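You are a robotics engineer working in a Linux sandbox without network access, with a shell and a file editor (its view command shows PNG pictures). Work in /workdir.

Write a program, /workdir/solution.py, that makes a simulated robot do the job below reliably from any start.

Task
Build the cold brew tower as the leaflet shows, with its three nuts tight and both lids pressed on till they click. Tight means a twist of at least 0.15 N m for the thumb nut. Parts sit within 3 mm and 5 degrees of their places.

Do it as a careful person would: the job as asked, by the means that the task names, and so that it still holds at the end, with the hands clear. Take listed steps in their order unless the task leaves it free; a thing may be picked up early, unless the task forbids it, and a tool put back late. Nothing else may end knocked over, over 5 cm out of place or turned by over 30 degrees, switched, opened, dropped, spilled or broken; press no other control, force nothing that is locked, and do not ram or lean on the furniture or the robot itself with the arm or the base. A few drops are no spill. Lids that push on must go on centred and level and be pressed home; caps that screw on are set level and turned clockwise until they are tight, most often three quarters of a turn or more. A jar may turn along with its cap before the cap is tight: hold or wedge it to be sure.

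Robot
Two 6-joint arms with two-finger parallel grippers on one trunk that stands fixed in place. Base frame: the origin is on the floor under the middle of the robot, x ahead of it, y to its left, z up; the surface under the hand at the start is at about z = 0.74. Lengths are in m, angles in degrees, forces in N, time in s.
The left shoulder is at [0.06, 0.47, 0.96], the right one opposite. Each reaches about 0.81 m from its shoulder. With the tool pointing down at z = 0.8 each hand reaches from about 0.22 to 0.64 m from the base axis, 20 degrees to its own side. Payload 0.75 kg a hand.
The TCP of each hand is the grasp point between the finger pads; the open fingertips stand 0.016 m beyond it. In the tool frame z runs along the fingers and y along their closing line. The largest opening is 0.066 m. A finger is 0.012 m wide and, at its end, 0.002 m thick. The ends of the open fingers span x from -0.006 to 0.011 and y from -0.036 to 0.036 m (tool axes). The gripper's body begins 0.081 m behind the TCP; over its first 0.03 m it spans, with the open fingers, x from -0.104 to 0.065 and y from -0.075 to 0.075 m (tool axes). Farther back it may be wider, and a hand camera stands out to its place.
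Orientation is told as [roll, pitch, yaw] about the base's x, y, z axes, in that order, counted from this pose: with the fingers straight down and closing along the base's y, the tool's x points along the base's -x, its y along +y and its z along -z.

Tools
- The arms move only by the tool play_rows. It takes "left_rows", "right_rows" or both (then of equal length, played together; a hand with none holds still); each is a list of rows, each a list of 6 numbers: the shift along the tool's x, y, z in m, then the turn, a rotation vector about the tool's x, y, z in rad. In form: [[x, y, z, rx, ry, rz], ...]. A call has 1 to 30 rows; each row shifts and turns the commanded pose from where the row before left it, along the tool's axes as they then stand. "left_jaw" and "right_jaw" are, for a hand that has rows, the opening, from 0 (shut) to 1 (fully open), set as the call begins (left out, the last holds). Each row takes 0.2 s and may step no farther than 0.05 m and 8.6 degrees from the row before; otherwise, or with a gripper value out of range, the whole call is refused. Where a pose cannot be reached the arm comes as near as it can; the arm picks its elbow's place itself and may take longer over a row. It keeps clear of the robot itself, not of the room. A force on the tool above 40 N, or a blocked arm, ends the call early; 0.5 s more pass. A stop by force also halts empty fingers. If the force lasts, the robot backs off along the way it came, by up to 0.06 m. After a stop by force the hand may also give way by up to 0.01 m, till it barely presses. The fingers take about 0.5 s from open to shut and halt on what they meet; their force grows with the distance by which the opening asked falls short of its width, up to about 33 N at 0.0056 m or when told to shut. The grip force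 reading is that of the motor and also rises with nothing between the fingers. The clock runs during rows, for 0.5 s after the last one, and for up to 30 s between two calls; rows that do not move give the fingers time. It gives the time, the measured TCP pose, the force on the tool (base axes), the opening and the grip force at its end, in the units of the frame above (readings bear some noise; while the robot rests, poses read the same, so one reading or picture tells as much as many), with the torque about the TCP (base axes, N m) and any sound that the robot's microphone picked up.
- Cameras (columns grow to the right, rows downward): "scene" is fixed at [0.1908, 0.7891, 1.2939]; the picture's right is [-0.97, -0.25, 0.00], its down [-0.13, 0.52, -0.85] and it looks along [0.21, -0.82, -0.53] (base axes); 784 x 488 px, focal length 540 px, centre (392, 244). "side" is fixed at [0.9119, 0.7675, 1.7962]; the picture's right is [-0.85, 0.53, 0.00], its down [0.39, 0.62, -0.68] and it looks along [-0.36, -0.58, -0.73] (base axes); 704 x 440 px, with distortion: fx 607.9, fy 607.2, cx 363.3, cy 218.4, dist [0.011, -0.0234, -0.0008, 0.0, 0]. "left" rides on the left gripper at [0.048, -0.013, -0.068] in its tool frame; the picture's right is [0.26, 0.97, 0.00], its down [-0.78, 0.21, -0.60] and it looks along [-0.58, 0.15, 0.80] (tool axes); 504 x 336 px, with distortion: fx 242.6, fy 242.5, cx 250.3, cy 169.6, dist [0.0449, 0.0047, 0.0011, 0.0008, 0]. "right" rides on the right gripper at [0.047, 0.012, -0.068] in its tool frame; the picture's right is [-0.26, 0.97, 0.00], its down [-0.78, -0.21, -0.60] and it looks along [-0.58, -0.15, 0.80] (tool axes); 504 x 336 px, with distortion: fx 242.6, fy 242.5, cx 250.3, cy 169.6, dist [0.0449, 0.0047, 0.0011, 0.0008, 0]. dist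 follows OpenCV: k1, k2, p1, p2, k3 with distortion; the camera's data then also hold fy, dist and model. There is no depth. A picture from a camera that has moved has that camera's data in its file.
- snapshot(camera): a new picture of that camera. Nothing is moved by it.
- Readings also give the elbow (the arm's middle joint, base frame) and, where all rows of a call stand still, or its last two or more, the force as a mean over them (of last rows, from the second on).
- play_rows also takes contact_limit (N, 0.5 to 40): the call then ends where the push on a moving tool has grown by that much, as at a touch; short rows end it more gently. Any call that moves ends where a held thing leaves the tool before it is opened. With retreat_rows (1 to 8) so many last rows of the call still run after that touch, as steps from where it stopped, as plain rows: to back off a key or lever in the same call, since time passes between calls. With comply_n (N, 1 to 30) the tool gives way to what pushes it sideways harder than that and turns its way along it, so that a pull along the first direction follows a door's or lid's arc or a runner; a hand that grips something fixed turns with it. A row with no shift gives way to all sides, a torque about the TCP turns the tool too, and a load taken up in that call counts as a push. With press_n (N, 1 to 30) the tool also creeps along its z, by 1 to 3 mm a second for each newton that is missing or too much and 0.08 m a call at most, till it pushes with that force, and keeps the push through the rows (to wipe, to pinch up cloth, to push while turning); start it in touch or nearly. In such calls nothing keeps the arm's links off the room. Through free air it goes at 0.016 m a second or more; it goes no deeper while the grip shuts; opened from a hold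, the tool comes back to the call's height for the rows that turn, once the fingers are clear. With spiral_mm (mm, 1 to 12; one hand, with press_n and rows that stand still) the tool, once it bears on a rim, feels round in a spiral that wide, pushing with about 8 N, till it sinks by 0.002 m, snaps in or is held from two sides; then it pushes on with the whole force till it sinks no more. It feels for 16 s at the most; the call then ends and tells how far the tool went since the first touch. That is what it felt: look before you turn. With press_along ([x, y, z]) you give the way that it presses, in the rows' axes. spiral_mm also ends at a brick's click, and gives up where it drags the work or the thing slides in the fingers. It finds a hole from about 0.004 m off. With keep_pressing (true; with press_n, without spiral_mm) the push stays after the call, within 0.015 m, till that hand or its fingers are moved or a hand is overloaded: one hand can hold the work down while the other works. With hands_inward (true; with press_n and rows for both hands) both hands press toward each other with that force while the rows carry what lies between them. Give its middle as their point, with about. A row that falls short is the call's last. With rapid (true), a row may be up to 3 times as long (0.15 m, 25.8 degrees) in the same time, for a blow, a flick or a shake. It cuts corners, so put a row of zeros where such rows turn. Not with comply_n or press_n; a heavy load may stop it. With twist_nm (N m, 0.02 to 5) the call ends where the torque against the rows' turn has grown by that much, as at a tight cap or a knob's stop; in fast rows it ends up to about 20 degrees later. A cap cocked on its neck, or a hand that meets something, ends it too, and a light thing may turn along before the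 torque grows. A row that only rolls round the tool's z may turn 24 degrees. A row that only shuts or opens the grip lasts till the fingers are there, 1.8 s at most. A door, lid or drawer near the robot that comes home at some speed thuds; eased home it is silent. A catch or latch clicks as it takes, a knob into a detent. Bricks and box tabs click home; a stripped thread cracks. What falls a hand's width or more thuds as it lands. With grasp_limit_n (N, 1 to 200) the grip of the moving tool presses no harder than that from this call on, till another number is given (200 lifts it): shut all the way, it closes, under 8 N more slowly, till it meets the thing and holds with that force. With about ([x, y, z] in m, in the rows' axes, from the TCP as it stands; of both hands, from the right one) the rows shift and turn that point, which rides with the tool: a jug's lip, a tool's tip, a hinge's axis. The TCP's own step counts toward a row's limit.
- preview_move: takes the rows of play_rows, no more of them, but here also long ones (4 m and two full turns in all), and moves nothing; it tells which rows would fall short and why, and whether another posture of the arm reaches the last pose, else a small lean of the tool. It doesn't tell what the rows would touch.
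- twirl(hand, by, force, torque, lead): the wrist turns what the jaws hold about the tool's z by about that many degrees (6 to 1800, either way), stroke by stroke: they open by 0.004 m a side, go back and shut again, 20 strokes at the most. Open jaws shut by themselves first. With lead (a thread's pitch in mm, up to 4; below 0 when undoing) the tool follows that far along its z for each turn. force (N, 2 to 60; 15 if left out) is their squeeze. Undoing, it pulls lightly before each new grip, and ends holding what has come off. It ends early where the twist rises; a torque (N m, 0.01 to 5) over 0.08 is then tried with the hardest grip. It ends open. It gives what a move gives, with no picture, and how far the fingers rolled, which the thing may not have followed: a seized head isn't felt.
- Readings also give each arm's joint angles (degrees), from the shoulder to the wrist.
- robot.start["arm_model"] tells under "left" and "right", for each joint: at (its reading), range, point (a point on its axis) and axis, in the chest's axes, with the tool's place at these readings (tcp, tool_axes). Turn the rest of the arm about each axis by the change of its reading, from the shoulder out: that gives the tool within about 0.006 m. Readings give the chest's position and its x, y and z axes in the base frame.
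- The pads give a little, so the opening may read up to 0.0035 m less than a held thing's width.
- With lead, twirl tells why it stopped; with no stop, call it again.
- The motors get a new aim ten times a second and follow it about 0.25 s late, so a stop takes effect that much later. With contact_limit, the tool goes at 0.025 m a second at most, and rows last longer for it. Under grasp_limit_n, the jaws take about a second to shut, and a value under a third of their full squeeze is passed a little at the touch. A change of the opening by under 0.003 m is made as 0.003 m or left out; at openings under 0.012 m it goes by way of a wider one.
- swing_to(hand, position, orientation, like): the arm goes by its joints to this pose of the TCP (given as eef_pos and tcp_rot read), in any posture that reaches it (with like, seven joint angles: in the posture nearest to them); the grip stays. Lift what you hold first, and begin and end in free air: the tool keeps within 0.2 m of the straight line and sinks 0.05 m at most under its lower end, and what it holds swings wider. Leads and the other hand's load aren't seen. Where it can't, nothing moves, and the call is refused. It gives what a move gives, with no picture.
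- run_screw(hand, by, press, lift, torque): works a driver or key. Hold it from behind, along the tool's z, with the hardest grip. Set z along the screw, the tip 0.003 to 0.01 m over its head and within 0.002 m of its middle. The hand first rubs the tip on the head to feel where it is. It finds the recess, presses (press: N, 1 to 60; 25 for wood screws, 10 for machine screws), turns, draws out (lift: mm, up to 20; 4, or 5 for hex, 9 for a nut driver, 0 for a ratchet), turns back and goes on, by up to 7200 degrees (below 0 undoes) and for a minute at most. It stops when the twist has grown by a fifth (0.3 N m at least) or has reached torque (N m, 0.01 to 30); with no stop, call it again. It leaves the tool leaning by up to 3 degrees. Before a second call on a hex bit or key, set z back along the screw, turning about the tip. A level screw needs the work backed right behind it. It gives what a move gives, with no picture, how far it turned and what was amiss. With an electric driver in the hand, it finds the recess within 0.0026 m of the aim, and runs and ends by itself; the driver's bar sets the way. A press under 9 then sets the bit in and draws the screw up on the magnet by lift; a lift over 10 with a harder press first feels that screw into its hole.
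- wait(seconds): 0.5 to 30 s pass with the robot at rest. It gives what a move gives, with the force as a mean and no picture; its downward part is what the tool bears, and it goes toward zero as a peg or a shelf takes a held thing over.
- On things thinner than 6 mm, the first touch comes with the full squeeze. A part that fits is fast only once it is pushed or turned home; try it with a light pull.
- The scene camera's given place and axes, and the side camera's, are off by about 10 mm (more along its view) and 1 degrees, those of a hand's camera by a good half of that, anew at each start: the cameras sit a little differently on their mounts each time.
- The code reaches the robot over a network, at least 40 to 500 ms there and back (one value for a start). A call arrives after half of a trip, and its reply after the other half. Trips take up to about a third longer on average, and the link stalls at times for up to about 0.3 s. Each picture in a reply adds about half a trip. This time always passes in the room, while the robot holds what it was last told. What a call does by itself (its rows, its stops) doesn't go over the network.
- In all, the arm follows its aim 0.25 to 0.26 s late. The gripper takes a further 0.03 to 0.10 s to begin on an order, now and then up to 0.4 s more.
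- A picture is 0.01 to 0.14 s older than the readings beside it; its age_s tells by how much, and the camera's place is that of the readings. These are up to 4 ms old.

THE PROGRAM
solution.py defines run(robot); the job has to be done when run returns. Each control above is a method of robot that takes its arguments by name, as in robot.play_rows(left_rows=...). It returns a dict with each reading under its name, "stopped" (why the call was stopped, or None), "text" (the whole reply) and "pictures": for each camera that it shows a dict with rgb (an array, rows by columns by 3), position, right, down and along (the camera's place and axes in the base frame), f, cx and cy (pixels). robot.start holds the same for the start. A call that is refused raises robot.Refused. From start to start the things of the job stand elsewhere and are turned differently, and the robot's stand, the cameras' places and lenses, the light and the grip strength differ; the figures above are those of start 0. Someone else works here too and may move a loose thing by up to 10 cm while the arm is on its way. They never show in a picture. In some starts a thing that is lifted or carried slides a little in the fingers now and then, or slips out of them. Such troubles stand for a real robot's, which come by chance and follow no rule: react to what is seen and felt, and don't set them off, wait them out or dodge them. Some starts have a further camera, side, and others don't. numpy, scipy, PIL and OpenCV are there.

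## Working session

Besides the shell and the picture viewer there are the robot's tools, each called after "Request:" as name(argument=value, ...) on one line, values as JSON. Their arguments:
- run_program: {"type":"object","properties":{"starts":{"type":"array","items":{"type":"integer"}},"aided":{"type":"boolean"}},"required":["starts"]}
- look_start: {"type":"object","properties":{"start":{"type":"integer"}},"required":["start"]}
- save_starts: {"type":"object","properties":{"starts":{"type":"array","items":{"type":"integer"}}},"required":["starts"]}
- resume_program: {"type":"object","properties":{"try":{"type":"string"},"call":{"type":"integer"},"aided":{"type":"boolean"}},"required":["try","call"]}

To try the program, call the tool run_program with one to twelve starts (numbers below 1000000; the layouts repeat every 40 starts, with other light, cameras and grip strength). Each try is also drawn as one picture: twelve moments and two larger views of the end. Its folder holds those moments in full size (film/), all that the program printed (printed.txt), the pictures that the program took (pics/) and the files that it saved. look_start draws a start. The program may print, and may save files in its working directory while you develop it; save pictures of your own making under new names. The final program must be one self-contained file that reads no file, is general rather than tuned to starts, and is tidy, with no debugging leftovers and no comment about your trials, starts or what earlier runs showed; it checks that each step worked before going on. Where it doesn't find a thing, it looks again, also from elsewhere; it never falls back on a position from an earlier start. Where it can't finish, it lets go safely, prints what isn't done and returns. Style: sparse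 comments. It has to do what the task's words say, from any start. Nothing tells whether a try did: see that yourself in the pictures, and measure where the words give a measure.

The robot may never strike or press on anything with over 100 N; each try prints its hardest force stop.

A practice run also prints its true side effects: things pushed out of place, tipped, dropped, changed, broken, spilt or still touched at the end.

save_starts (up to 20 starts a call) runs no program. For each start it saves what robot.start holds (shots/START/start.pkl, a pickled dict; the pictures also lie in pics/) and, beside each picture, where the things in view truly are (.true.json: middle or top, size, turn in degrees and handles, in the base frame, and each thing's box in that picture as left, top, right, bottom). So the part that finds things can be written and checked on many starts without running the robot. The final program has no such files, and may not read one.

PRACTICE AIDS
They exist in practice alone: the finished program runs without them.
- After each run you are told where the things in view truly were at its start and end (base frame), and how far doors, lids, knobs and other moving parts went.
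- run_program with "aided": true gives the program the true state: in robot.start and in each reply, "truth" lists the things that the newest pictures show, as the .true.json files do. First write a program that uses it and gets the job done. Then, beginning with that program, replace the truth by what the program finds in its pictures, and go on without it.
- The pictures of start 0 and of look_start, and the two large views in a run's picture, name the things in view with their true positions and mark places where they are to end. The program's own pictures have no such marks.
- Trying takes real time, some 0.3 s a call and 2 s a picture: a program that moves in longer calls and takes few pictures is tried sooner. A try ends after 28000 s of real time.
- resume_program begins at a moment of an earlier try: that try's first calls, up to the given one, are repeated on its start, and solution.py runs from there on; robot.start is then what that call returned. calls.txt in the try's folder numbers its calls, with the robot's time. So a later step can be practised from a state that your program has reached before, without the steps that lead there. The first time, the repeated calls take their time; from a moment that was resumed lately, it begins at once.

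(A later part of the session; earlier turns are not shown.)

```bash
cd /workdir; wc -l src/*.py; ls dev; ls runs | tail -20
```

```text
   188 src/a_kin.py
   151 src/b_space.py
   196 src/c_arm.py
   285 src/d_view.py
    95 src/e_parts.py
   206 src/f_fit.py
   129 src/g_find.py
   171 src/h_bench.py
    78 src/i_grips.py
   315 src/j_hands.py
   587 src/k_tower.py
  2401 total
a1.py
a2.py
a3.py
a4.py
a5.py
a6.py
a7.py
b1.pkl
b11.pkl
b14.pkl
b17.pkl
b20.pkl
b26.pkl
b3.pkl
b31.pkl
b5.pkl
b7.pkl
base.py
c1.pkl
c1.py
c2.py
c3.py
c4.py
c5.py
cal0.py
chk1.py
co.py
co2.py
co3.py
d0.py
d1.py
d2.py
d3.py
d4.py
design.py
dry.py
e1.py
e2.py
ed.py
ed1.py
ed2.py
ed3.py
ed4.py
ed5.py
ed6.py
ex2.py
ex3.py
ex4.py
fake0.py
fake1.py
fake2.py
fake3.py
fr1.py
fr2.py
full.py
g1.py
g2.py
g3.py
g4.sh
ga.pkl
ga.py
gb.py
h1.py
h2.py
h3.py
h4.py
h5.py
h6.py
harness.py
hz.py
kin.py
ks.py
kv.py
lg.sh
lib.py
m1.py
mem.sh
mk.sh
mont.py
n1.py
noscrew.py
p1.py
p2.py
plot.py
pre.py
prep.py
q.py
r1.py
r2.py
rg.py
rt.py
s1.py
seq.py
sfm0.py
sfm1.py
sfm2.py
sfm2_005_start0.pkl
sfm3.py
sfm3_005_start0.pkl
sfm4.py
sfm4_005_start0.pkl
sfm5.py
sh.py
sl.py
slips.py
t_cal.py
tm.py
tr.py
v1.py
v2.py
v3.py
v4.py
v5.py
v6.py
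v7.py
w1.py
x1.py
x2.py
x3.py
x4.py
x5.py
x6.py
y1.py
y2.py
y3.py
yw.py
024_start57
024_start58
024_start59
024_start60
024_start61
024_start62
025_start0
026_start53
027_start63
027_start64
027_start65
027_start66
027_start67
027_start68
027_start69
027_start70
027_start71
027_start72
027_start73
027_start74
```

```bash
cd /workdir; cat src/a_kin.py src/b_space.py
```

```text
"""Builds the cold brew tower with two arms, guided by the hand cameras."""
import collections
import functools
import itertools

import cv2
import numpy as np
from scipy import ndimage, sparse
from scipy.spatial import ConvexHull, cKDTree
from scipy.spatial.transform import Rotation

MM = 0.001
DEG = np.pi / 180
UP = np.array([0.0, 0.0, 1.0])
TABLE, TRAY = 0.74, 0.745


class Trouble(Exception):
    pass


class Halted(Trouble):
    pass


class Awkward(Trouble):
    """A part sits in the hand so that it has to be taken anew."""


# ---------------------------------------------------------------- kinematics

SHOULDER = {"left": np.array([0.06, 0.47, 0.96]), "right": np.array([0.06, -0.47, 0.96])}
SENSE = {"left": np.array([-1, 1, 1, -1, 1, -1.0]), "right": np.ones(6)}
UPPER_ARM, FOREARM, HAND = np.array([0.05955, 0.0, 0.3]), 0.3, 0.19974
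LOWEST = np.radians([-110, -60, 22, -160, -80, -162])
HIGHEST = np.radians([110, 68.5, 160, 160, 119, 162])
DOWN = np.diag([-1.0, 1.0, -1.0])


def norm(v):
    return np.linalg.norm(v, axis=-1)


def unit(v):
    return v / norm(v)[..., None]


def turn(axis, angle):
    c, s = np.cos(angle), np.sin(angle)
    i, j = (axis + 1) % 3, (axis + 2) % 3
    m = np.zeros(np.shape(angle) + (3, 3))
    m[..., axis, axis] = 1
    m[..., i, i], m[..., j, j], m[..., j, i], m[..., i, j] = c, c, s, -s
    return m


def from_rotvec(v):
    return Rotation.from_rotvec(v).as_matrix()


def to_rotvec(m):
    return Rotation.from_matrix(m).as_rotvec()


def frame(rotation=None, position=(0, 0, 0)):
    rotation = np.eye(3) if rotation is None else rotation
    t = np.zeros(np.broadcast_shapes(rotation.shape[:-2], np.shape(position)[:-1]) + (4, 4))
    t[..., :3, :3], t[..., :3, 3], t[..., 3, 3] = rotation, position, 1
    return t


def inverse(t):
    return np.linalg.inv(t)


def carry(t, points):
    return np.asarray(points) @ np.swapaxes(t[..., :3, :3], -1, -2) + (
        t[..., None, :3, 3] if t.ndim > 2 else t[:3, 3])


def shifted(t, shift):
    return frame(t[..., :3, :3], t[..., :3, 3] + shift)


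def heading(angle):
    return np.array([np.cos(angle), np.sin(angle), 0.0])


def bearing(v):
    return np.arctan2(v[1], v[0])


def wrap(angle, period=2 * np.pi):
    return (angle + period / 2) % period - period / 2


def aim(azimuth, tilt, roll=0.0):
    """Tool axes with the fingers leaning by tilt from straight down towards azimuth."""
    return turn(2, azimuth) @ turn(1, -tilt) @ DOWN @ turn(2, roll)


def links(hand, q):
    """The tool's pose, a point on each joint's axis, and the axes."""
    q = np.asarray(q)
    waist = turn(2, q[..., 0])
    upper = waist @ turn(1, q[..., 1])
    fore = upper @ turn(1, q[..., 2])
    rolled = fore @ turn(2, q[..., 3])
    tool = rolled @ turn(1, q[..., 4]) @ turn(2, q[..., 5])
    elbow = SHOULDER[hand] + upper @ UPPER_ARM
    wrist = elbow + FOREARM * fore[..., 2]
    shoulder = SHOULDER[hand] + 0 * elbow
    points = np.stack([shoulder, shoulder, elbow, wrist, wrist, wrist], -2)
    axes = np.stack([waist[..., 2], waist[..., 1], waist[..., 1], fore[..., 2], rolled[..., 1], tool[..., 2]], -2)
    return frame(tool, wrist + HAND * tool[..., 2]), points, axes


def forward(hand, q):
    return links(hand, q)[0]


def jacobian(hand, q, point=None):
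    pose, points, axes = links(hand, q)
    point = pose[:3, 3] if point is None else point
    return np.hstack([np.cross(axes, point - points), axes]).T


def joints(hand, pose, like=None):
    """Elbow-up joint angles for a pose, the wrist as near to like as it gets; None out of reach."""
    r = pose[:3, :3]
    w = pose[:3, 3] - HAND * r[:, 2] - SHOULDER[hand]
    d, upper = norm(w), norm(UPPER_ARM)
    if not 0.1 < d < upper + FOREARM:
        return None
    slope = np.arctan2(np.hypot(w[0], w[1]), w[2])
    q0 = bearing(w)
    q1 = slope - np.arccos((upper**2 + d * d - FOREARM**2) / (2 * upper * d)) - np.arctan2(UPPER_ARM[0], UPPER_ARM[2])
    q2 = slope + np.arccos((FOREARM**2 + d * d - upper**2) / (2 * FOREARM * d)) - q1
    m = (turn(2, q0) @ turn(1, q1 + q2)).T @ r
    near = 0.0 if like is None else like[3]
    q3 = near + wrap(np.arctan2(m[1, 2], m[0, 2]) - near, np.pi)
    m = turn(2, q3).T @ m
    q4 = np.arctan2(m[0, 2], m[2, 2])
    m = turn(1, q4).T @ m
    q5 = np.arctan2(m[1, 0], m[0, 0])
    return np.array([q0, q1, q2, q3, q4, q5 if like is None else like[5] + wrap(q5 - like[5])])


def gravity_torque(hand, q):
    pose, points, axes = links(hand, q)
    elbow, wrist, along = points[..., 2, :], points[..., 3, :], pose[..., :3, 2]
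    masses = [(0.8, (SHOULDER[hand] + elbow) / 2, 2), (0.7, 0.39 * elbow + 0.61 * wrist, 3),
              (0.75, wrist + 0.084 * along, 5)]
    return sum(-9.81 * mass * np.cross(axes, centre[..., None, :] - points)[..., 2] * (np.arange(6) < count)
               for mass, centre, count in masses)


def blend(start, end, count):
    """Poses evenly spaced from start (left out) to end."""
    t = np.arange(1, count + 1)[:, None] / count
    spin = to_rotvec(end[:3, :3] @ start[:3, :3].T)
    return frame(from_rotvec(t * spin) @ start[:3, :3], start[:3, 3] + t * (end[:3, 3] - start[:3, 3]))


def twisted(pose, twist):
    """A pose shifted and turned in its own axes."""
    return pose @ frame(from_rotvec(twist[3:]), twist[:3])


def apart(a, b):
    """Distance and angle between two poses."""
    return norm(a[..., :3, 3] - b[..., :3, 3]), norm(to_rotvec(a[..., :3, :3] @ np.swapaxes(b[..., :3, :3], -1, -2)))


def trace(hand, poses, like=None):
    """Joint angles through a row of poses; None if one is out of reach."""
    path = []
    for pose in poses:
        like = joints(hand, pose, like)
        if like is None:
            return None
        path.append(like)


def leeway(path):
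    """The least angle between a path and the ends of the joints' travel."""
    return min((path - LOWEST).min(), (HIGHEST - path).min())


# ---------------------------------------------------------------- clearance

# Cross-sections (z, x from, x to, y from, y to) in mm, in the axes of the right tool.
FINGER = [(16, -2, 8.5, 0, 2), (0, -8, 13, 0, 10), (-20, -17, 20, 1, 19), (-40, -25, 27, 2, 25),
          (-55, -30, 29, 3, 28), (-81, -21, 20, 3, 28)]
PALM = [[(-79, -26, 24, -75, 75), (-100, -30, 27, -75, 75), (-109, -30, 20, -75, 75)],
        [(-106, -40, 14, -20, 20), (-145, -43, 24, -27, 27), (-228, -30, 30, -32, 32)],
        [(-68, 55, 59, 4, 24), (-79, 44, 66, 4, 24), (-91, 48, 54, 4, 24)],
        [(-79, 20, 50, 8, 20), (-88, 20, 50, 8, 20)],
        [(-98, -110, -104, -23, 23), (-116, -121, -56, -23, 23), (-123, -123, -56, -23, 23), (-139, -92, -78, -23, 23)],
        [(-113, -70, -38, -16, 16), (-134, -70, -38, -16, 16)]]
FULLY_OPEN = 0.066
LINK_RADIUS = 0.04


def pieces(hand, width):
    half = width / MM / 2
    fingers = [[(z, x0, x1, side * (half + y0), side * (half + y1)) for z, x0, x1, y0, y1 in FINGER] for side in (1, -1)]
    mirror = np.array([1, 1, 1, 1, 1] if hand == "right" else [1, 1, 1, -1, -1])
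    return [np.array(piece) * mirror * MM for piece in fingers + PALM]


def spaced(a, b, step):
    return np.linspace(a, b, int(np.ceil(np.max(np.abs(np.subtract(b, a))) / step)) + 1)


def skin(sections, step):
    points = []
    levels = np.vstack([spaced(a, b, step)[1:] for a, b in zip(sections, sections[1:])])
    for i, (z, x0, x1, y0, y1) in enumerate([sections[0], *levels]):
        x, y = np.meshgrid(spaced(x0, x1, step), spaced(y0, y1, step))
        outside = np.ones(x.shape, bool)
        outside[1:-1, 1:-1] = i in (0, len(levels))
        points.append(np.column_stack([x[outside], y[outside], np.full(outside.sum(), z)]))
    return np.vstack(points)


@functools.lru_cache(None)
def hand_points(hand, width_mm, fine):
    steps = [0.005, 0.005, 0.009, 0.014, 0.008, 0.01, 0.009, 0.01] if fine else [0.02] * 8
    return np.vstack([skin(piece, step) for piece, step in zip(pieces(hand, width_mm * MM), steps)])


@functools.lru_cache(None)
def hand_planes(hand, width_mm):
    return [ConvexHull(skin(piece, 1.0)).equations for piece in pieces(hand, width_mm * MM)]


def gap_to_rings(points, rings):
    """Distance from points to upright rings, each (x, y, inner radius, outer radius, low, high)."""
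    if not len(rings):
        return np.ones(points.shape[:-1])
    x, y, z = np.moveaxis(points.astype(np.float32), -1, 0)[..., None]
    cx, cy, inner, outer, low, high = np.asarray(rings, np.float32).T
    r = np.sqrt((x - cx) ** 2 + (y - cy) ** 2)
    return np.maximum(np.maximum(r - outer, inner - r), np.maximum(z - high, low - z)).min(-1)


def gap_to_segment(points, a, b):
    t = np.clip((points - a) @ (b - a) / ((b - a) @ (b - a)), 0, 1)
    return norm(points - a - t[..., None] * (b - a))


class Space:
    """What one arm has to keep clear of, as things stand now."""

    def __init__(self, arm, rings, leaflet, width=None, load=True, other=True):
        self.hand, self.snags, self.leaflet = arm.hand, arm.snags, leaflet
        self.rings = np.array([[*SHOULDER[h][:2], 0, 0.085, 0, 0.99] for h in SHOULDER] + list(rings))
        self.points = {fine: arm.points(fine, width, load) for fine in (True, False)}
        poses = np.array([arm.partner.pose, *arm.partner.ahead])
        self.other = other and cKDTree(carry(poses, arm.partner.points(True)).reshape(-1, 3))
        self.other_links = links(arm.partner.hand, arm.partner.q)[1][[0, 2, 3]]

    def gap(self, points):
        x, y, z = np.moveaxis(points, -1, 0)
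        centre, normal = self.leaflet
        behind = np.maximum((centre - points) @ normal, np.maximum(z - 1.01, np.abs(y - centre[1]) - 0.24))
        gap = np.minimum(np.minimum(z - TABLE + 0.006, behind), np.maximum(x - 0.19, z - 0.84))
        near = norm(self.rings[:, :2] - points.reshape(-1, 3)[:, :2].mean(0)) < self.rings[:, 3] + 0.33
        gap = np.minimum(gap, gap_to_rings(points, self.rings[near]))
        for a, b in zip(self.other_links, self.other_links[1:]):
            gap = np.minimum(gap, gap_to_segment(points, a, b) - LINK_RADIUS)
        if self.other:
            gap = np.minimum(gap, self.other.query(points, distance_upper_bound=0.08)[0])
        return gap

    def clearance(self, q, fine=True):
        tool, (shoulder, _, elbow, wrist, _, _), _ = links(self.hand, q)
        points = carry(tool, self.points[fine])
        forearm = self.gap(np.linspace(elbow, wrist, 10)).min() - LINK_RADIUS
        own = gap_to_segment(points, shoulder, elbow).min() - LINK_RADIUS
        return min(self.gap(points).min(), forearm, own)

    def free(self, a, b, margin):
        """Whether the joints can go straight from a to b."""
        lever = np.array([0.75, 0.75, 0.55, 0.2, 0.22, 0.12]) @ np.abs(b - a)
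        t = 0.0
        while t < 1:
            q = a + t * (b - a)
            gap = self.clearance(q, False) - 0.012
            if gap < margin:
                gap = self.clearance(q)
            if gap < margin:
                return False
            t += max(min(gap, 0.06) - margin / 2, 0.008) / max(lever, 1e-6)
        return True

    def route(self, start, goal, patience=600):
        """Corners of a free path for the joints, both ends included."""
        ends = min(self.clearance(start), self.clearance(goal))
        margin = min(0.022, 0.8 * ends) if ends > 0 else ends - MM
        if self.free(start, goal, margin):
            return [start, goal]
        trees = [[[start]], [[goal]]]
        for tree, height in itertools.product(trees, (0.04, 0.1, 0.18, 0.27)):
            root = tree[0][0]
            for back in (0.0, 0.4, 1.0):
                pose = forward(self.hand, root)
                q = joints(self.hand, shifted(pose, height * (UP - back * heading(root[0]))), root)
                if q is not None and leeway(q) > 0 and self.free(root, q, margin):
                    tree.append([root, q])
                    break
        pairs = sorted(itertools.product(*trees), key=lambda pair: len(pair[0]) + len(pair[1]))
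        for out, back in pairs[1:]:
            if self.free(out[-1], back[-1], margin):
                return out + back[::-1]
        return self.wander(trees, margin, patience)

    def wander(self, trees, margin, patience):
        rng = np.random.default_rng(0)
        for step in range(patience):
            mine, theirs = trees[step % 2], trees[1 - step % 2]
            wish = rng.uniform(LOWEST, HIGHEST) * [0.7, 0.7, 0.9, 0.6, 1, 0.7]
            branch = min(mine, key=lambda b: norm(b[-1] - wish))
            q = branch[-1] + (wish - branch[-1]) * min(1, rng.uniform(0.15, 1) / norm(wish - branch[-1]))
            if leeway(q) < 0 or not self.free(branch[-1], q, margin):
                continue
            mine.append(branch + [q])
            meeting = min(theirs, key=lambda b: norm(b[-1] - q))
            if self.free(q, meeting[-1], margin):
                path = (mine[-1] + meeting[::-1])[::-1 if step % 2 else 1]
                short = path[:1]
                while len(path) > 1:
                    path = path[next(i for i in range(len(path) - 1, 0, -1)
                                     if i == 1 or self.free(path[0], path[i], margin)):]
                    short.append(path[0])
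                return short
        raise Trouble(f"no free way for the {self.hand} arm")
```

```bash
cd /workdir; cat src/c_arm.py src/d_view.py
```

```text
# ---------------------------------------------------------------- arms

SINGULAR = 7 * DEG
STIFFNESS = np.array([3.3, 3.3, 3.0, 1.95, 1.95, 1.0]) / DEG


def from_reading(position, angles):
    return frame(Rotation.from_euler("xyz", angles, degrees=True).as_matrix() @ DOWN, position)


def lag(hand, q):
    """How far gravity carries each joint past its order, and how far friction holds it back."""
    load = gravity_torque(hand, q)
    sag = load * [0, 0.143, 0.15, 1.3, 0.5, 0] + [0, 0.25, 0, 0, 0, 0]
    band = np.abs(load) * [0, 0.0925, 0, 0, 0, 0] + [0.24, 0.05, 0.48, 0.1, 0.15, 0.5]
    return sag * DEG, band * DEG


class Arm:
    """One arm, moved in terms of its true joint angles."""

    def __init__(self, robot, hand):
        self.robot, self.hand = robot, hand
        self.partner = self.load = self.grip = self.aimed = self.way_out = None
        self.offset, self.push, self.bias = np.zeros((3, 6))
        self.fingers, self.white = np.zeros(3), np.ones(3)
        self.in_step, self.ahead, self.snags = False, [], []
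        self.heard = ""
        self.read(robot.start)
        self.lens = robot.start["pictures"][hand]
        self.mount = self.nominal_mount = inverse(self.pose) @ camera_pose(self.lens)

    @property
    def q(self):
        return self.reading + self.offset

    @property
    def pose(self):
        return forward(self.hand, self.q)

    def points(self, fine, width=None, load=True):
        points = hand_points(self.hand, round((self.width if width is None else width) / MM), fine) + self.fingers
        return np.vstack([points, carry(self.load.seat, self.load.shape.skin)]) if load and self.load else points

    def read(self, reply):
        q = np.radians(np.delete(reply[self.hand + "_joint angles"], 2)) * SENSE[self.hand]
        told, model = from_reading(reply[self.hand + "_eef_pos"], reply[self.hand + "_tcp_rot"]), forward(self.hand, q)
        miss = np.r_[told[:3, 3] - model[:3, 3], to_rotvec(told[:3, :3] @ model[:3, :3].T)]
        weight = np.repeat([10.0, 1.0], 3)
        j = jacobian(self.hand, q) * weight[:, None]
        self.reading = q + np.linalg.solve(j.T @ j + np.eye(6), j.T @ (miss * weight))
        self.width = reply[self.hand + "_grip_width"]
        self.force, self.torque = (np.array(reply[f"{self.hand}_wrist_{kind}"]) for kind in ("force", "torque"))

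    def take(self, reply, both=False):
        self.read(reply)
        self.partner.read(reply)
        self.heard += str(reply.get("heard") or "")
        amiss = reply.get("stopped") or next((key for key in reply if "out of reach" in key), None)
        for arm in (self, self.partner)[:1 + both] if amiss else ():
            arm.aimed = forward(arm.hand, arm.reading - lag(arm.hand, arm.q)[0])
            arm.in_step, arm.push = False, np.zeros(6)
        for arm in (self, self.partner):
            if arm.load and (arm.width < max(arm.grip.width - 7 * MM, 0.7 * MM) or arm is self and "left the tool" in str(amiss)):
                say('DROPPED', arm.load.name, arm.load.place * 1000, arm.width, amiss)  #D
                amiss = f"the {arm.load.name} has slipped from the fingers"
                arm.load.astray = True
                arm.unload(frame(None, [*arm.load.place[:2], TABLE]))
        if amiss:
            raise Halted(str(amiss))

    def unload(self, pose):
        self.load.holder, self.load.seat, self.load = None, pose, None

    def orders(self, path):
        """Orders that bring the joints along a path in spite of sag and friction."""
        sag, band = lag(self.hand, path)
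        at, orders = self.q, []
        for q, down, drag in zip(path, sag, band):
            moving = np.abs(q - at) > 0.045 * DEG
            self.push = np.where(moving, np.sign(q - at) * drag, self.push)
            at = np.where(moving, q, at)
            orders.append(at - self.offset - down + self.push + self.bias)
        return np.array(orders)

    def swing(self, q):
        order = self.orders(np.array([q]))[0]
        pose = forward(self.hand, order)
        angles = Rotation.from_matrix(pose[:3, :3] @ DOWN.T).as_euler("xyz", degrees=True)
        like = np.insert(np.degrees(order) * SENSE[self.hand], 2, 0)
        reply = self.robot.swing_to(hand=self.hand, position=pose[:3, 3].tolist(), orientation=angles.tolist(),
                                    like=like.tolist())
        self.aimed, self.in_step = pose, True
        self.take(reply)

    def rows(self, orders):
        """Orders as rows, which the robot takes to four decimals."""
        rows = []
        for goal in forward(self.hand, orders):
            distance, angle = apart(self.aimed, goal)
            for pose in blend(self.aimed, goal, 1 + int(max(distance / 0.048, angle / (8.4 * DEG)))):
                step = inverse(self.aimed) @ pose
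                rows.append(np.r_[step[:3, 3], to_rotvec(step[:3, :3])].round(4))
                self.aimed = twisted(self.aimed, rows[-1])
        return np.array(rows)

    def send(self, orders, partners=None, rest=2, **options):
        """Plays orders, perhaps with the other arm's, and then rests for some rows."""
        rows = {arm.hand + "_rows": arm.rows(own) for arm, own in ((self, orders), (self.partner, partners)) if own is not None}
        count = max(map(len, rows.values())) + rest
        for part in np.array_split(np.arange(count), 1 + (count - 1) // 30):
            chunks = {key: np.pad(own, ((0, count), (0, 0)))[part].tolist() for key, own in rows.items()}
            self.take(self.robot.play_rows(**chunks, **options), len(rows) > 1)

    def follow(self, path, speed=0.18, **options):
        """Goes through a dense path of joint angles, easing in and out."""
        path = np.vstack([self.q, path])
        poses = forward(self.hand, path)
        distance, angle = apart(poses[:-1], poses[1:])
        effort = np.maximum(np.maximum(distance, 0.27 * angle), 0.2 * np.abs(np.diff(path, axis=0)).max(1))
        rows = np.r_[0, np.cumsum(effort / (0.2 * speed) + 1e-9)]
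        count = int(rows[-1] + (2.5 if speed > 0.05 else 1))
        pace = np.minimum(np.minimum(np.arange(count) + 1, count - np.arange(count)), 3 if speed > 0.05 else 1)
        marks = np.cumsum(pace) / pace.sum() * rows[-1]
        self.send(self.orders(np.column_stack([np.interp(marks, rows, angles) for angles in path.T])), **options)

    def go(self, goal, speed=0.18):
        """Straight in the joints; the stretch where the wrist is straight is left to swing_to."""
        self.bias = np.zeros(6)
        if not self.in_step:
            self.swing(self.q)
        start = self.q
        if start[4] * goal[4] < 0 or min(abs(start[4]), abs(goal[4])) < SINGULAR:
            line = np.linspace(start, goal, 100)
            inside = np.flatnonzero(np.abs(line[:, 4]) < SINGULAR)
            if inside[0] > 10:
                self.follow(line[:inside[0]], speed)
            if inside[-1] > 85:
                return self.swing(goal)
            self.swing(line[inside[-1]])
        self.follow(np.linspace(self.q, goal, 30), speed)

    def line(self, goal, speed=0.08):
        """The tool goes straight to a pose."""
        distance, angle = apart(self.pose, goal)
        path = trace(self.hand, blend(self.pose, goal, 1 + int(max(distance / 0.005, angle / (2 * DEG)))), self.q)
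        if path is None or leeway(path) < -2 * DEG:
            raise Trouble(f"out of the {self.hand} arm's reach")
        self.follow(path, speed)

    def settle(self, goal, within=0.6 * MM, tries=6, point=(0, 0, 0)):
        """Small moves till a point that rides with the tool is where the goal has it; tells whether it got there."""
        q = joints(self.hand, goal, self.q)
        if q is None:
            raise Trouble(f"out of the {self.hand} arm's reach")
        for attempt in range(tries + 1):
            miss = norm((carry(self.pose, point) - carry(goal, point)) * [1, 1, 0.4])
            if miss < within or attempt == tries:
                return miss < 2 * within
            self.push = np.zeros(6)
            self.send(self.orders(np.array([q])), rest=1)
            self.bias = np.clip(self.bias + 0.3 * (q - self.q), -0.4 * DEG, 0.4 * DEG)

    def bear(self, pose, point, force):
        """Gives each joint the lead with which a point of the tool, held up at this pose, pushes straight down."""
        q = joints(self.hand, pose, self.q)
        lead = jacobian(self.hand, q, carry(pose, point))[:3].T @ (-force * UP) / STIFFNESS
        self.send(np.array([q - self.offset - lag(self.hand, q)[0] + lead]))

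    def jaws(self, width, force=200.0):
        jaw = float(np.clip(width / FULLY_OPEN, 0, 1))
        self.take(self.robot.play_rows(**{self.hand + "_rows": [[0.0] * 6], self.hand + "_jaw": jaw},
                                       grasp_limit_n=force))

    def open_wide(self):
        if self.width < 0.06 and not self.load:
            self.jaws(FULLY_OPEN)

    def wait(self, seconds):
        self.take(self.robot.wait(seconds=seconds))

    def look(self):
        picture = self.robot.snapshot(camera=self.hand)["pictures"][self.hand]
        reading = joints(self.hand, camera_pose(picture) @ inverse(self.nominal_mount), self.reading)
        if reading is not None and np.abs(reading - self.reading).max() < 4 * DEG:
            self.reading = reading
        return View(self, picture)

    def glimpse(self, q):
        """The view that the camera would have at these joint angles."""
        view = View(self, self.lens)
        view.readings[self.hand] = q - self.offset
        view.locate()
        return view


# ---------------------------------------------------------------- cameras

GAMMA = 0.7


def camera_pose(picture):
    u, _, v = np.linalg.svd(np.column_stack([picture["right"], picture["down"], picture["along"]]))
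    return frame(u @ v, picture["position"])


class View:
    """A picture of a hand's camera, with the state of both arms."""

    def __init__(self, arm, picture):
        self.arm, self.rgb = arm, np.asarray(picture["rgb"])
        self.focal = np.array([picture["f"], picture.get("fy", picture["f"])])
        self.centre = np.array([picture["cx"], picture["cy"]])
        self.bend = np.asarray(picture.get("dist", np.zeros(5)), float)
        self.readings = {a.hand: a.reading for a in (arm, arm.partner)}
        self.widths = {a.hand: a.width for a in (arm, arm.partner)}
        self.play = np.zeros(6)
        self.locate()

    def tones(self):
        """The picture with its dark parts lifted, so that their edges count as much."""
        return (255 * (self.rgb / 255) ** GAMMA).astype(np.float32)

    def locate(self):
        arm = self.arm
        self.tools = {a.hand: forward(a.hand, self.readings[a.hand] + a.offset) for a in (arm, arm.partner)}
        self.q = self.readings[arm.hand] + arm.offset + self.play
        self.pose = forward(arm.hand, self.q) @ arm.mount
        self.eye = self.pose[:3, 3]

    def move(self, by):
        """Corrects where the camera and its hand are thought to have been."""
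        self.pose, self.tools = by @ self.pose, {**self.tools, self.arm.hand: by @ self.tools[self.arm.hand]}
        self.eye = self.pose[:3, 3]

    def project(self, points):
        """Pixels of points; those behind or far beside the camera end outside the picture."""
        p = (points - self.eye) @ self.pose[:3, :3]
        depth = np.maximum(p[..., 2], 0.5 * np.hypot(p[..., 0], p[..., 1]) + 1e-9)
        x, y = p[..., 0] / depth, p[..., 1] / depth
        k1, k2, p1, p2, k3 = self.bend
        r = x * x + y * y
        gain = 1 + r * (k1 + r * (k2 + r * k3))
        return self.centre + self.focal * np.stack([x * gain + 2 * p1 * x * y + p2 * (r + 2 * x * x),
                                                    y * gain + 2 * p2 * x * y + p1 * (r + 2 * y * y)], -1)

    def straightened(self, pixels):
        matrix = np.column_stack([np.vstack([np.diag(self.focal), [0, 0]]), [*self.centre, 1]])
        return cv2.undistortPoints(np.reshape(pixels, (-1, 1, 2)).astype(float), matrix, self.bend).reshape(-1, 2)

    def onto(self, flat, centre, normal):
        """Where the rays through straightened pixels meet a plane."""
        rays = np.column_stack([flat, np.ones(len(flat))]) @ self.pose[:3, :3].T
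        return self.eye + rays * ((centre - self.eye) @ normal / (rays @ normal))[:, None]

    def sample(self, image, pixels, order=cv2.INTER_LINEAR):
        grid = np.asarray(pixels, np.float32)
        return cv2.remap(image, grid if grid.ndim == 3 else grid[:, None], None, order).reshape(
            grid.shape[:-1] + image.shape[2:])


def sighting(arm, point, azimuth, slant, distance, roll=0.0, low=12 * DEG):
    """The tool's pose from which its camera sees a point, low off the picture's middle and so clear of the fingers.

    slant is the angle between the line of sight and straight down."""
    sight = turn(1, low) @ arm.mount[:3, 2]
    axis = np.cross(sight, UP)
    axes = aim(azimuth, slant, roll)
    rotation = axes @ from_rotvec(unit(axis) * np.arcsin(norm(axis)))
    return frame(rotation, point - distance * axes[:, 2] - rotation @ arm.mount[:3, 3])


# ---------------------------------------------------------------- calibration on the leaflet

PRIOR = np.r_[np.full(6, 3 * DEG), np.full(3, 7 * MM), np.full(3, 0.6 * DEG)]
ENCODER = 0.035 * DEG


def camera_jacobian(arm, q):
    """The camera's shift and turn, in its own axes, for the joints' and the mount's errors."""
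    pose = forward(arm.hand, q) @ arm.mount
    return np.hstack([np.kron(np.eye(2), pose[:3, :3].T) @ jacobian(arm.hand, q, pose[:3, 3]), np.eye(6)])


def skew(v):
    return np.cross(np.eye(3), v[..., None, :])


def telling_poses(arm, space, centre, count, rng):
    """Postures with the leaflet in view that together tell most about the arm's errors."""
    pool = []
    for azimuth, slant, distance, roll, aside in rng.uniform([-75, 25, 0.24, -65, -0.08], [75, 72, 0.5, 65, 0.08], (900, 5)):
        q = joints(arm.hand, sighting(arm, centre + [0, aside, 0], azimuth * DEG, slant * DEG, distance, roll * DEG))
        if q is not None and leeway(q) > 8 * DEG and q[4] > 20 * DEG and space.clearance(q, False) > 0.02:
            pose = forward(arm.hand, q) @ arm.mount
            back, lever = pose[:3, :3].T, pose[:3, 3] - centre
            world = np.block([[back, -back @ skew(lever), (back @ lever)[:, None]], [0 * back, back, np.zeros((3, 1))]])
            j = camera_jacobian(arm, q)
            noise = ENCODER**2 * j[:, :6] @ j[:, :6].T + np.diag(np.repeat([0.2 * MM, 0.04 * DEG], 3) ** 2)
            j = np.hstack([j, world])
            pool.append((q, j.T @ np.linalg.solve(noise, j)))
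    known, chosen = np.diag(np.r_[PRIOR**-2, np.ones(7)]), []
    for _ in range(min(count, len(pool))):
        q, gain = pool.pop(int(np.argmax([np.linalg.slogdet(known + gain)[1] for _, gain in pool])))
        known = known + gain
        chosen.append(q)
    tour = [arm.q]
    while chosen:
        tour.append(chosen.pop(int(np.argmin([np.abs(q - tour[-1]).max() for q in chosen]))))
    return tour[1:]


def grey_and_mask(view):
    grey = view.rgb.mean(2).astype(np.float32)
    dark = (grey < 0.4 * np.percentile(grey, 97)).astype(np.uint8)
    return grey, 1 - cv2.dilate(cv2.morphologyEx(dark, cv2.MORPH_OPEN, np.ones((7, 7))), np.ones((7, 7)))


def matched_points(views, leaflet):
    """Sightings (view, point, straightened pixel) of features that two pictures share."""
    sift, found = cv2.SIFT_create(900, contrastThreshold=0.015), []
    for view in views:
        grey, mask = grey_and_mask(view)
        keys, codes = sift.detectAndCompute(grey.astype(np.uint8), mask)
        if len(keys) > 20:
            flat = view.straightened(np.array([key.pt for key in keys]) - 0.25)
            found.append((view, flat, np.sqrt(codes / codes.sum(1, keepdims=True))))
    sightings, points = {view: ([], []) for view in views}, []
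    for (one, flat_a, codes_a), (two, flat_b, codes_b) in itertools.combinations(found, 2):
        alike = codes_a @ codes_b.T
        best = alike.argmax(1)
        second, first = np.sqrt(np.maximum(2 - 2 * np.partition(alike, -2, 1)[:, -2:], 0)).T
        a = np.flatnonzero((first < 0.8 * second) & (alike.argmax(0)[best] == np.arange(len(best))))
        if len(a) < 18:
            continue
        agree = cv2.findHomography(flat_a[a], flat_b[best[a]], cv2.RANSAC, 1.2 / one.focal[0])[1]
        a = a[agree.ravel() > 0] if agree is not None else []
        if len(a) < 18:
            continue
        a = a[np.linspace(0, len(a) - 1, 14).astype(int)]
        here, there = one.onto(flat_a[a], *leaflet), two.onto(flat_b[best[a]], *leaflet)
        if np.median(norm(here - there)) < 0.15:
            for view, flat in ((one, flat_a[a]), (two, flat_b[best[a]])):
                sightings[view][0].extend(range(len(points), len(points) + len(a)))
                sightings[view][1].extend(flat)
            points.extend((here + there) / 2)
    return sightings, np.array(points)


def tracked_points(views, leaflet):
    """Sightings of corners in a mosaic of the leaflet, to a small part of a pixel."""
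    centre, normal = leaflet
    across = unit(np.cross(normal, UP))
    axes = np.array([across, np.cross(normal, across)]) * MM
    size = np.array([520, 380])
    grid = centre + (np.dstack(np.meshgrid(*map(np.arange, size))) - size / 2) @ axes
    layers = []
    for view in views:
        pixels = view.project(grid)
        grey, mask = grey_and_mask(view)
        grey, mask = view.sample(grey, pixels, cv2.INTER_CUBIC), view.sample(mask, pixels, cv2.INTER_NEAREST)
        light = cv2.GaussianBlur(grey * mask, (0, 0), 8) / (cv2.GaussianBlur(mask * 1.0, (0, 0), 8) + 1e-6)
        reach = norm(grid - view.eye)
        grain = reach / view.focal[0] / MM / np.maximum((grid - view.eye) @ normal / reach, 0.05) ** 0.7
        layers.append((((grey / (light + 5) - 1) * mask).astype(np.float32), mask, grain, grey))
    weights = [mask / grain**3 for _, mask, grain, _ in layers]
    mosaic, shade = (np.float32(sum(w * layer[k] for w, layer in zip(weights, layers)) / (sum(weights) + 1e-9)) for k in (0, 3))
    paper = (shade > 0.8 * np.percentile(shade, 90)).astype(np.uint8)
    paper = cv2.erode(cv2.morphologyEx(paper, cv2.MORPH_CLOSE, np.ones((41, 41))), np.ones((15, 15)))
    corners = cv2.goodFeaturesToTrack(mosaic, 300, 0.02, 12, mask=paper, blockSize=9)
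    if corners is None:
        raise Trouble("the leaflet can't be made out")
    sightings = {}
    for view, (layer, mask, grain, _) in zip(views, layers):
        soft = cv2.GaussianBlur(mosaic, (0, 0), np.clip(0.6 * np.median(grain), 0.5, 3))
        pair = [np.clip(128 + 200 * image, 0, 255).astype(np.uint8) for image in (soft, layer)]
        moved, kept, _ = cv2.calcOpticalFlowPyrLK(*pair, corners, None, winSize=(21, 21), maxLevel=1, criteria=(3, 30, 0.005))
        whole = cv2.erode(mask, np.ones((25, 25)))
        ids = [i for i, (old, new) in enumerate(zip(corners[:, 0].tolist(), moved[:, 0].tolist()))
               if kept[i] and whole[int(old[1]), int(old[0])] and cv2.matchTemplate(
                   cv2.getRectSubPix(soft, (21, 21), old), cv2.getRectSubPix(layer, (21, 21), new), cv2.TM_CCOEFF_NORMED) > 0.85]
        if len(ids) >= 12:
            sightings[view] = (ids, view.straightened(view.project(centre + (moved[ids, 0] - size / 2) @ axes)))
    return sightings, centre + (corners[:, 0] - size / 2) @ axes


def reprojection(p, flat, focal, scale):
    """For points in a camera's axes: the misses in pixels, and misses and slopes weighted against outliers."""
    seen = p[:, :2] / p[:, 2:]
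    miss = (flat - seen) * focal
    weight = (1 / np.hypot(scale, norm(miss)))[:, None]
    slope = np.dstack([np.broadcast_to(np.eye(2), (len(p), 2, 2)), -seen]) * (focal * weight / p[:, 2:])[..., None]
    return norm(miss), (miss * weight).ravel(), slope, np.dstack([-slope, slope @ skew(p)])


def solve_bundle(normal, right, free):
    """Solves normal equations whose unknowns after the first free ones are points that don't share terms."""
    normal = normal.tocsr()
    points, mixed = normal[free:, free:].tobsr((3, 3)), normal[free:, :free]
    points.data = np.linalg.inv(points.data)
    carried = points @ mixed
    head = np.linalg.solve((normal[:free, :free] - mixed.T @ carried).toarray(), right[:free] - carried.T @ right[free:])
    return np.r_[head, points @ right[free:] - carried @ head]


def adjust(arms, sightings, points, scales):
    """Bundle adjustment of joint offsets, camera mounts and points; gives the points that fit well."""
    views = [view for view, (ids, _) in sightings.items() if len(ids)]
    if min(sum(view.arm is arm for view in views) for arm in arms) < 4:
        raise Trouble("the leaflet is seen too seldom")
    first, free = points.copy(), 24 + 6 * len(views)
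    stiffness = np.r_[PRIOR, PRIOR, np.full(free - 24, ENCODER), np.full(points.size, 0.1)] ** -2
    for scale in scales:
        blocks, misses, fits = [], [], np.zeros(len(points))
        for k, view in enumerate(views):
            ids, flat = map(np.array, sightings[view])
            off, miss, slope, camera = reprojection((points[ids] - view.eye) @ view.pose[:3, :3], flat, view.focal[0], scale)
            np.add.at(fits, ids, off < 2 * scale)
            camera = camera @ camera_jacobian(view.arm, view.q)
            values = np.dstack([camera, camera[..., :6], slope @ view.pose[:3, :3].T]).reshape(-1, 21)
            own = np.r_[12 * arms.index(view.arm) + np.arange(12), 24 + 6 * k + np.arange(6)]
            columns = np.repeat(np.column_stack([np.tile(own, (len(ids), 1)), free + 3 * ids[:, None] + np.arange(3)]), 2, 0)
            blocks.append(sparse.csr_matrix((values.ravel(), columns.ravel(), 21 * np.arange(len(values) + 1)),
                                            (len(values), len(stiffness))))
            misses.append(miss)
        drift = [inverse(arm.nominal_mount) @ arm.mount for arm in arms]
        state = np.concatenate([np.r_[arm.offset, d[:3, 3], to_rotvec(d[:3, :3])] for arm, d in zip(arms, drift)]
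                               + [view.play for view in views] + [(points - first).ravel()])
        j = sparse.vstack(blocks)
        step = solve_bundle(j.T @ j + sparse.diags(stiffness), j.T @ np.concatenate(misses) - stiffness * state, free)
        for arm, change in zip(arms, step[:24].reshape(2, 12)):
            arm.offset, arm.mount = arm.offset + change[:6], twisted(arm.mount, change[6:])
        for view, change in zip(views, step[24:free].reshape(-1, 6)):
            view.play = view.play + change
        for view in sightings:
            view.locate()
        points = points + step[free:].reshape(-1, 3)
    return points[fits >= 2], np.sqrt(np.mean([view.play**2 for view in views]))


def plane_through(points, centre, normal):
    for slack in (0.06, 0.02, 0.008, 0.003):
        near = points[np.abs((points - centre) @ normal) < slack]
        if len(near) < 40:
            raise Trouble("the leaflet can't be made out")
        centre = near.mean(0)
        normal = np.linalg.svd(near - centre, full_matrices=False)[2][2]
    middle = np.percentile(near, [2, 98], axis=0).mean(0)
    return middle - normal * ((middle - centre) @ normal), normal * np.sign(normal[0])


def calibrate(arms, views, leaflet):
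    """Finds the arms' and cameras' errors; gives the leaflet's middle and normal."""
    points, _ = adjust(arms, *matched_points(views, leaflet), scales=(20, 10, 5, 3, 2, 1, 1, 0.5, 0.5))
    leaflet = plane_through(points, np.median(points, 0), leaflet[1])
    for _ in range(2):
        points, play = adjust(arms, *tracked_points(views, leaflet), scales=(1, 0.4, 0.2, 0.2))
        leaflet = plane_through(points, *leaflet)
    if play > 1.5 * ENCODER:
        raise Trouble("the cameras and the joints don't agree")
    return leaflet


def finger_offset(views):
    """How far the open fingertips, as their own camera sees them, lie off their places in the tool."""
    grey = np.percentile([view.rgb.mean(2) for view in views], 85, axis=0).astype(np.float32)
    view, arm, tips, pixels = views[0], views[0].arm, [], []
    for side in (1, -1):
        tips.append(np.array([8, side * (arm.width / MM / 2 + 0.4), 15.8]) * MM)
        corner, *edges = view.project(carry(forward(arm.hand, view.q), tips[-1] + np.array(
            [[0, 0, 0], [-10, 0, 0], [3, 5 * side, -12]]) * MM))
        around = corner + np.dstack(np.meshgrid(*[np.arange(-20, 20, 0.2)] * 2))
        patch = view.sample(grey, around, cv2.INTER_CUBIC)
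        dark = around[patch <= np.percentile(patch, [3, 60]).mean()]
        pixels.append(dark[np.argsort(dark @ unit(edges - corner).sum(0))[:12]].mean(0))
    _, miss, slope, _ = reprojection(carry(inverse(arm.mount), tips), view.straightened(pixels), view.focal[0], 100)
    offset = arm.mount[:3, :3] @ np.linalg.lstsq(slope.reshape(-1, 3), miss, rcond=None)[0]
    return offset if norm(offset) < 5 * MM else np.zeros(3)
```

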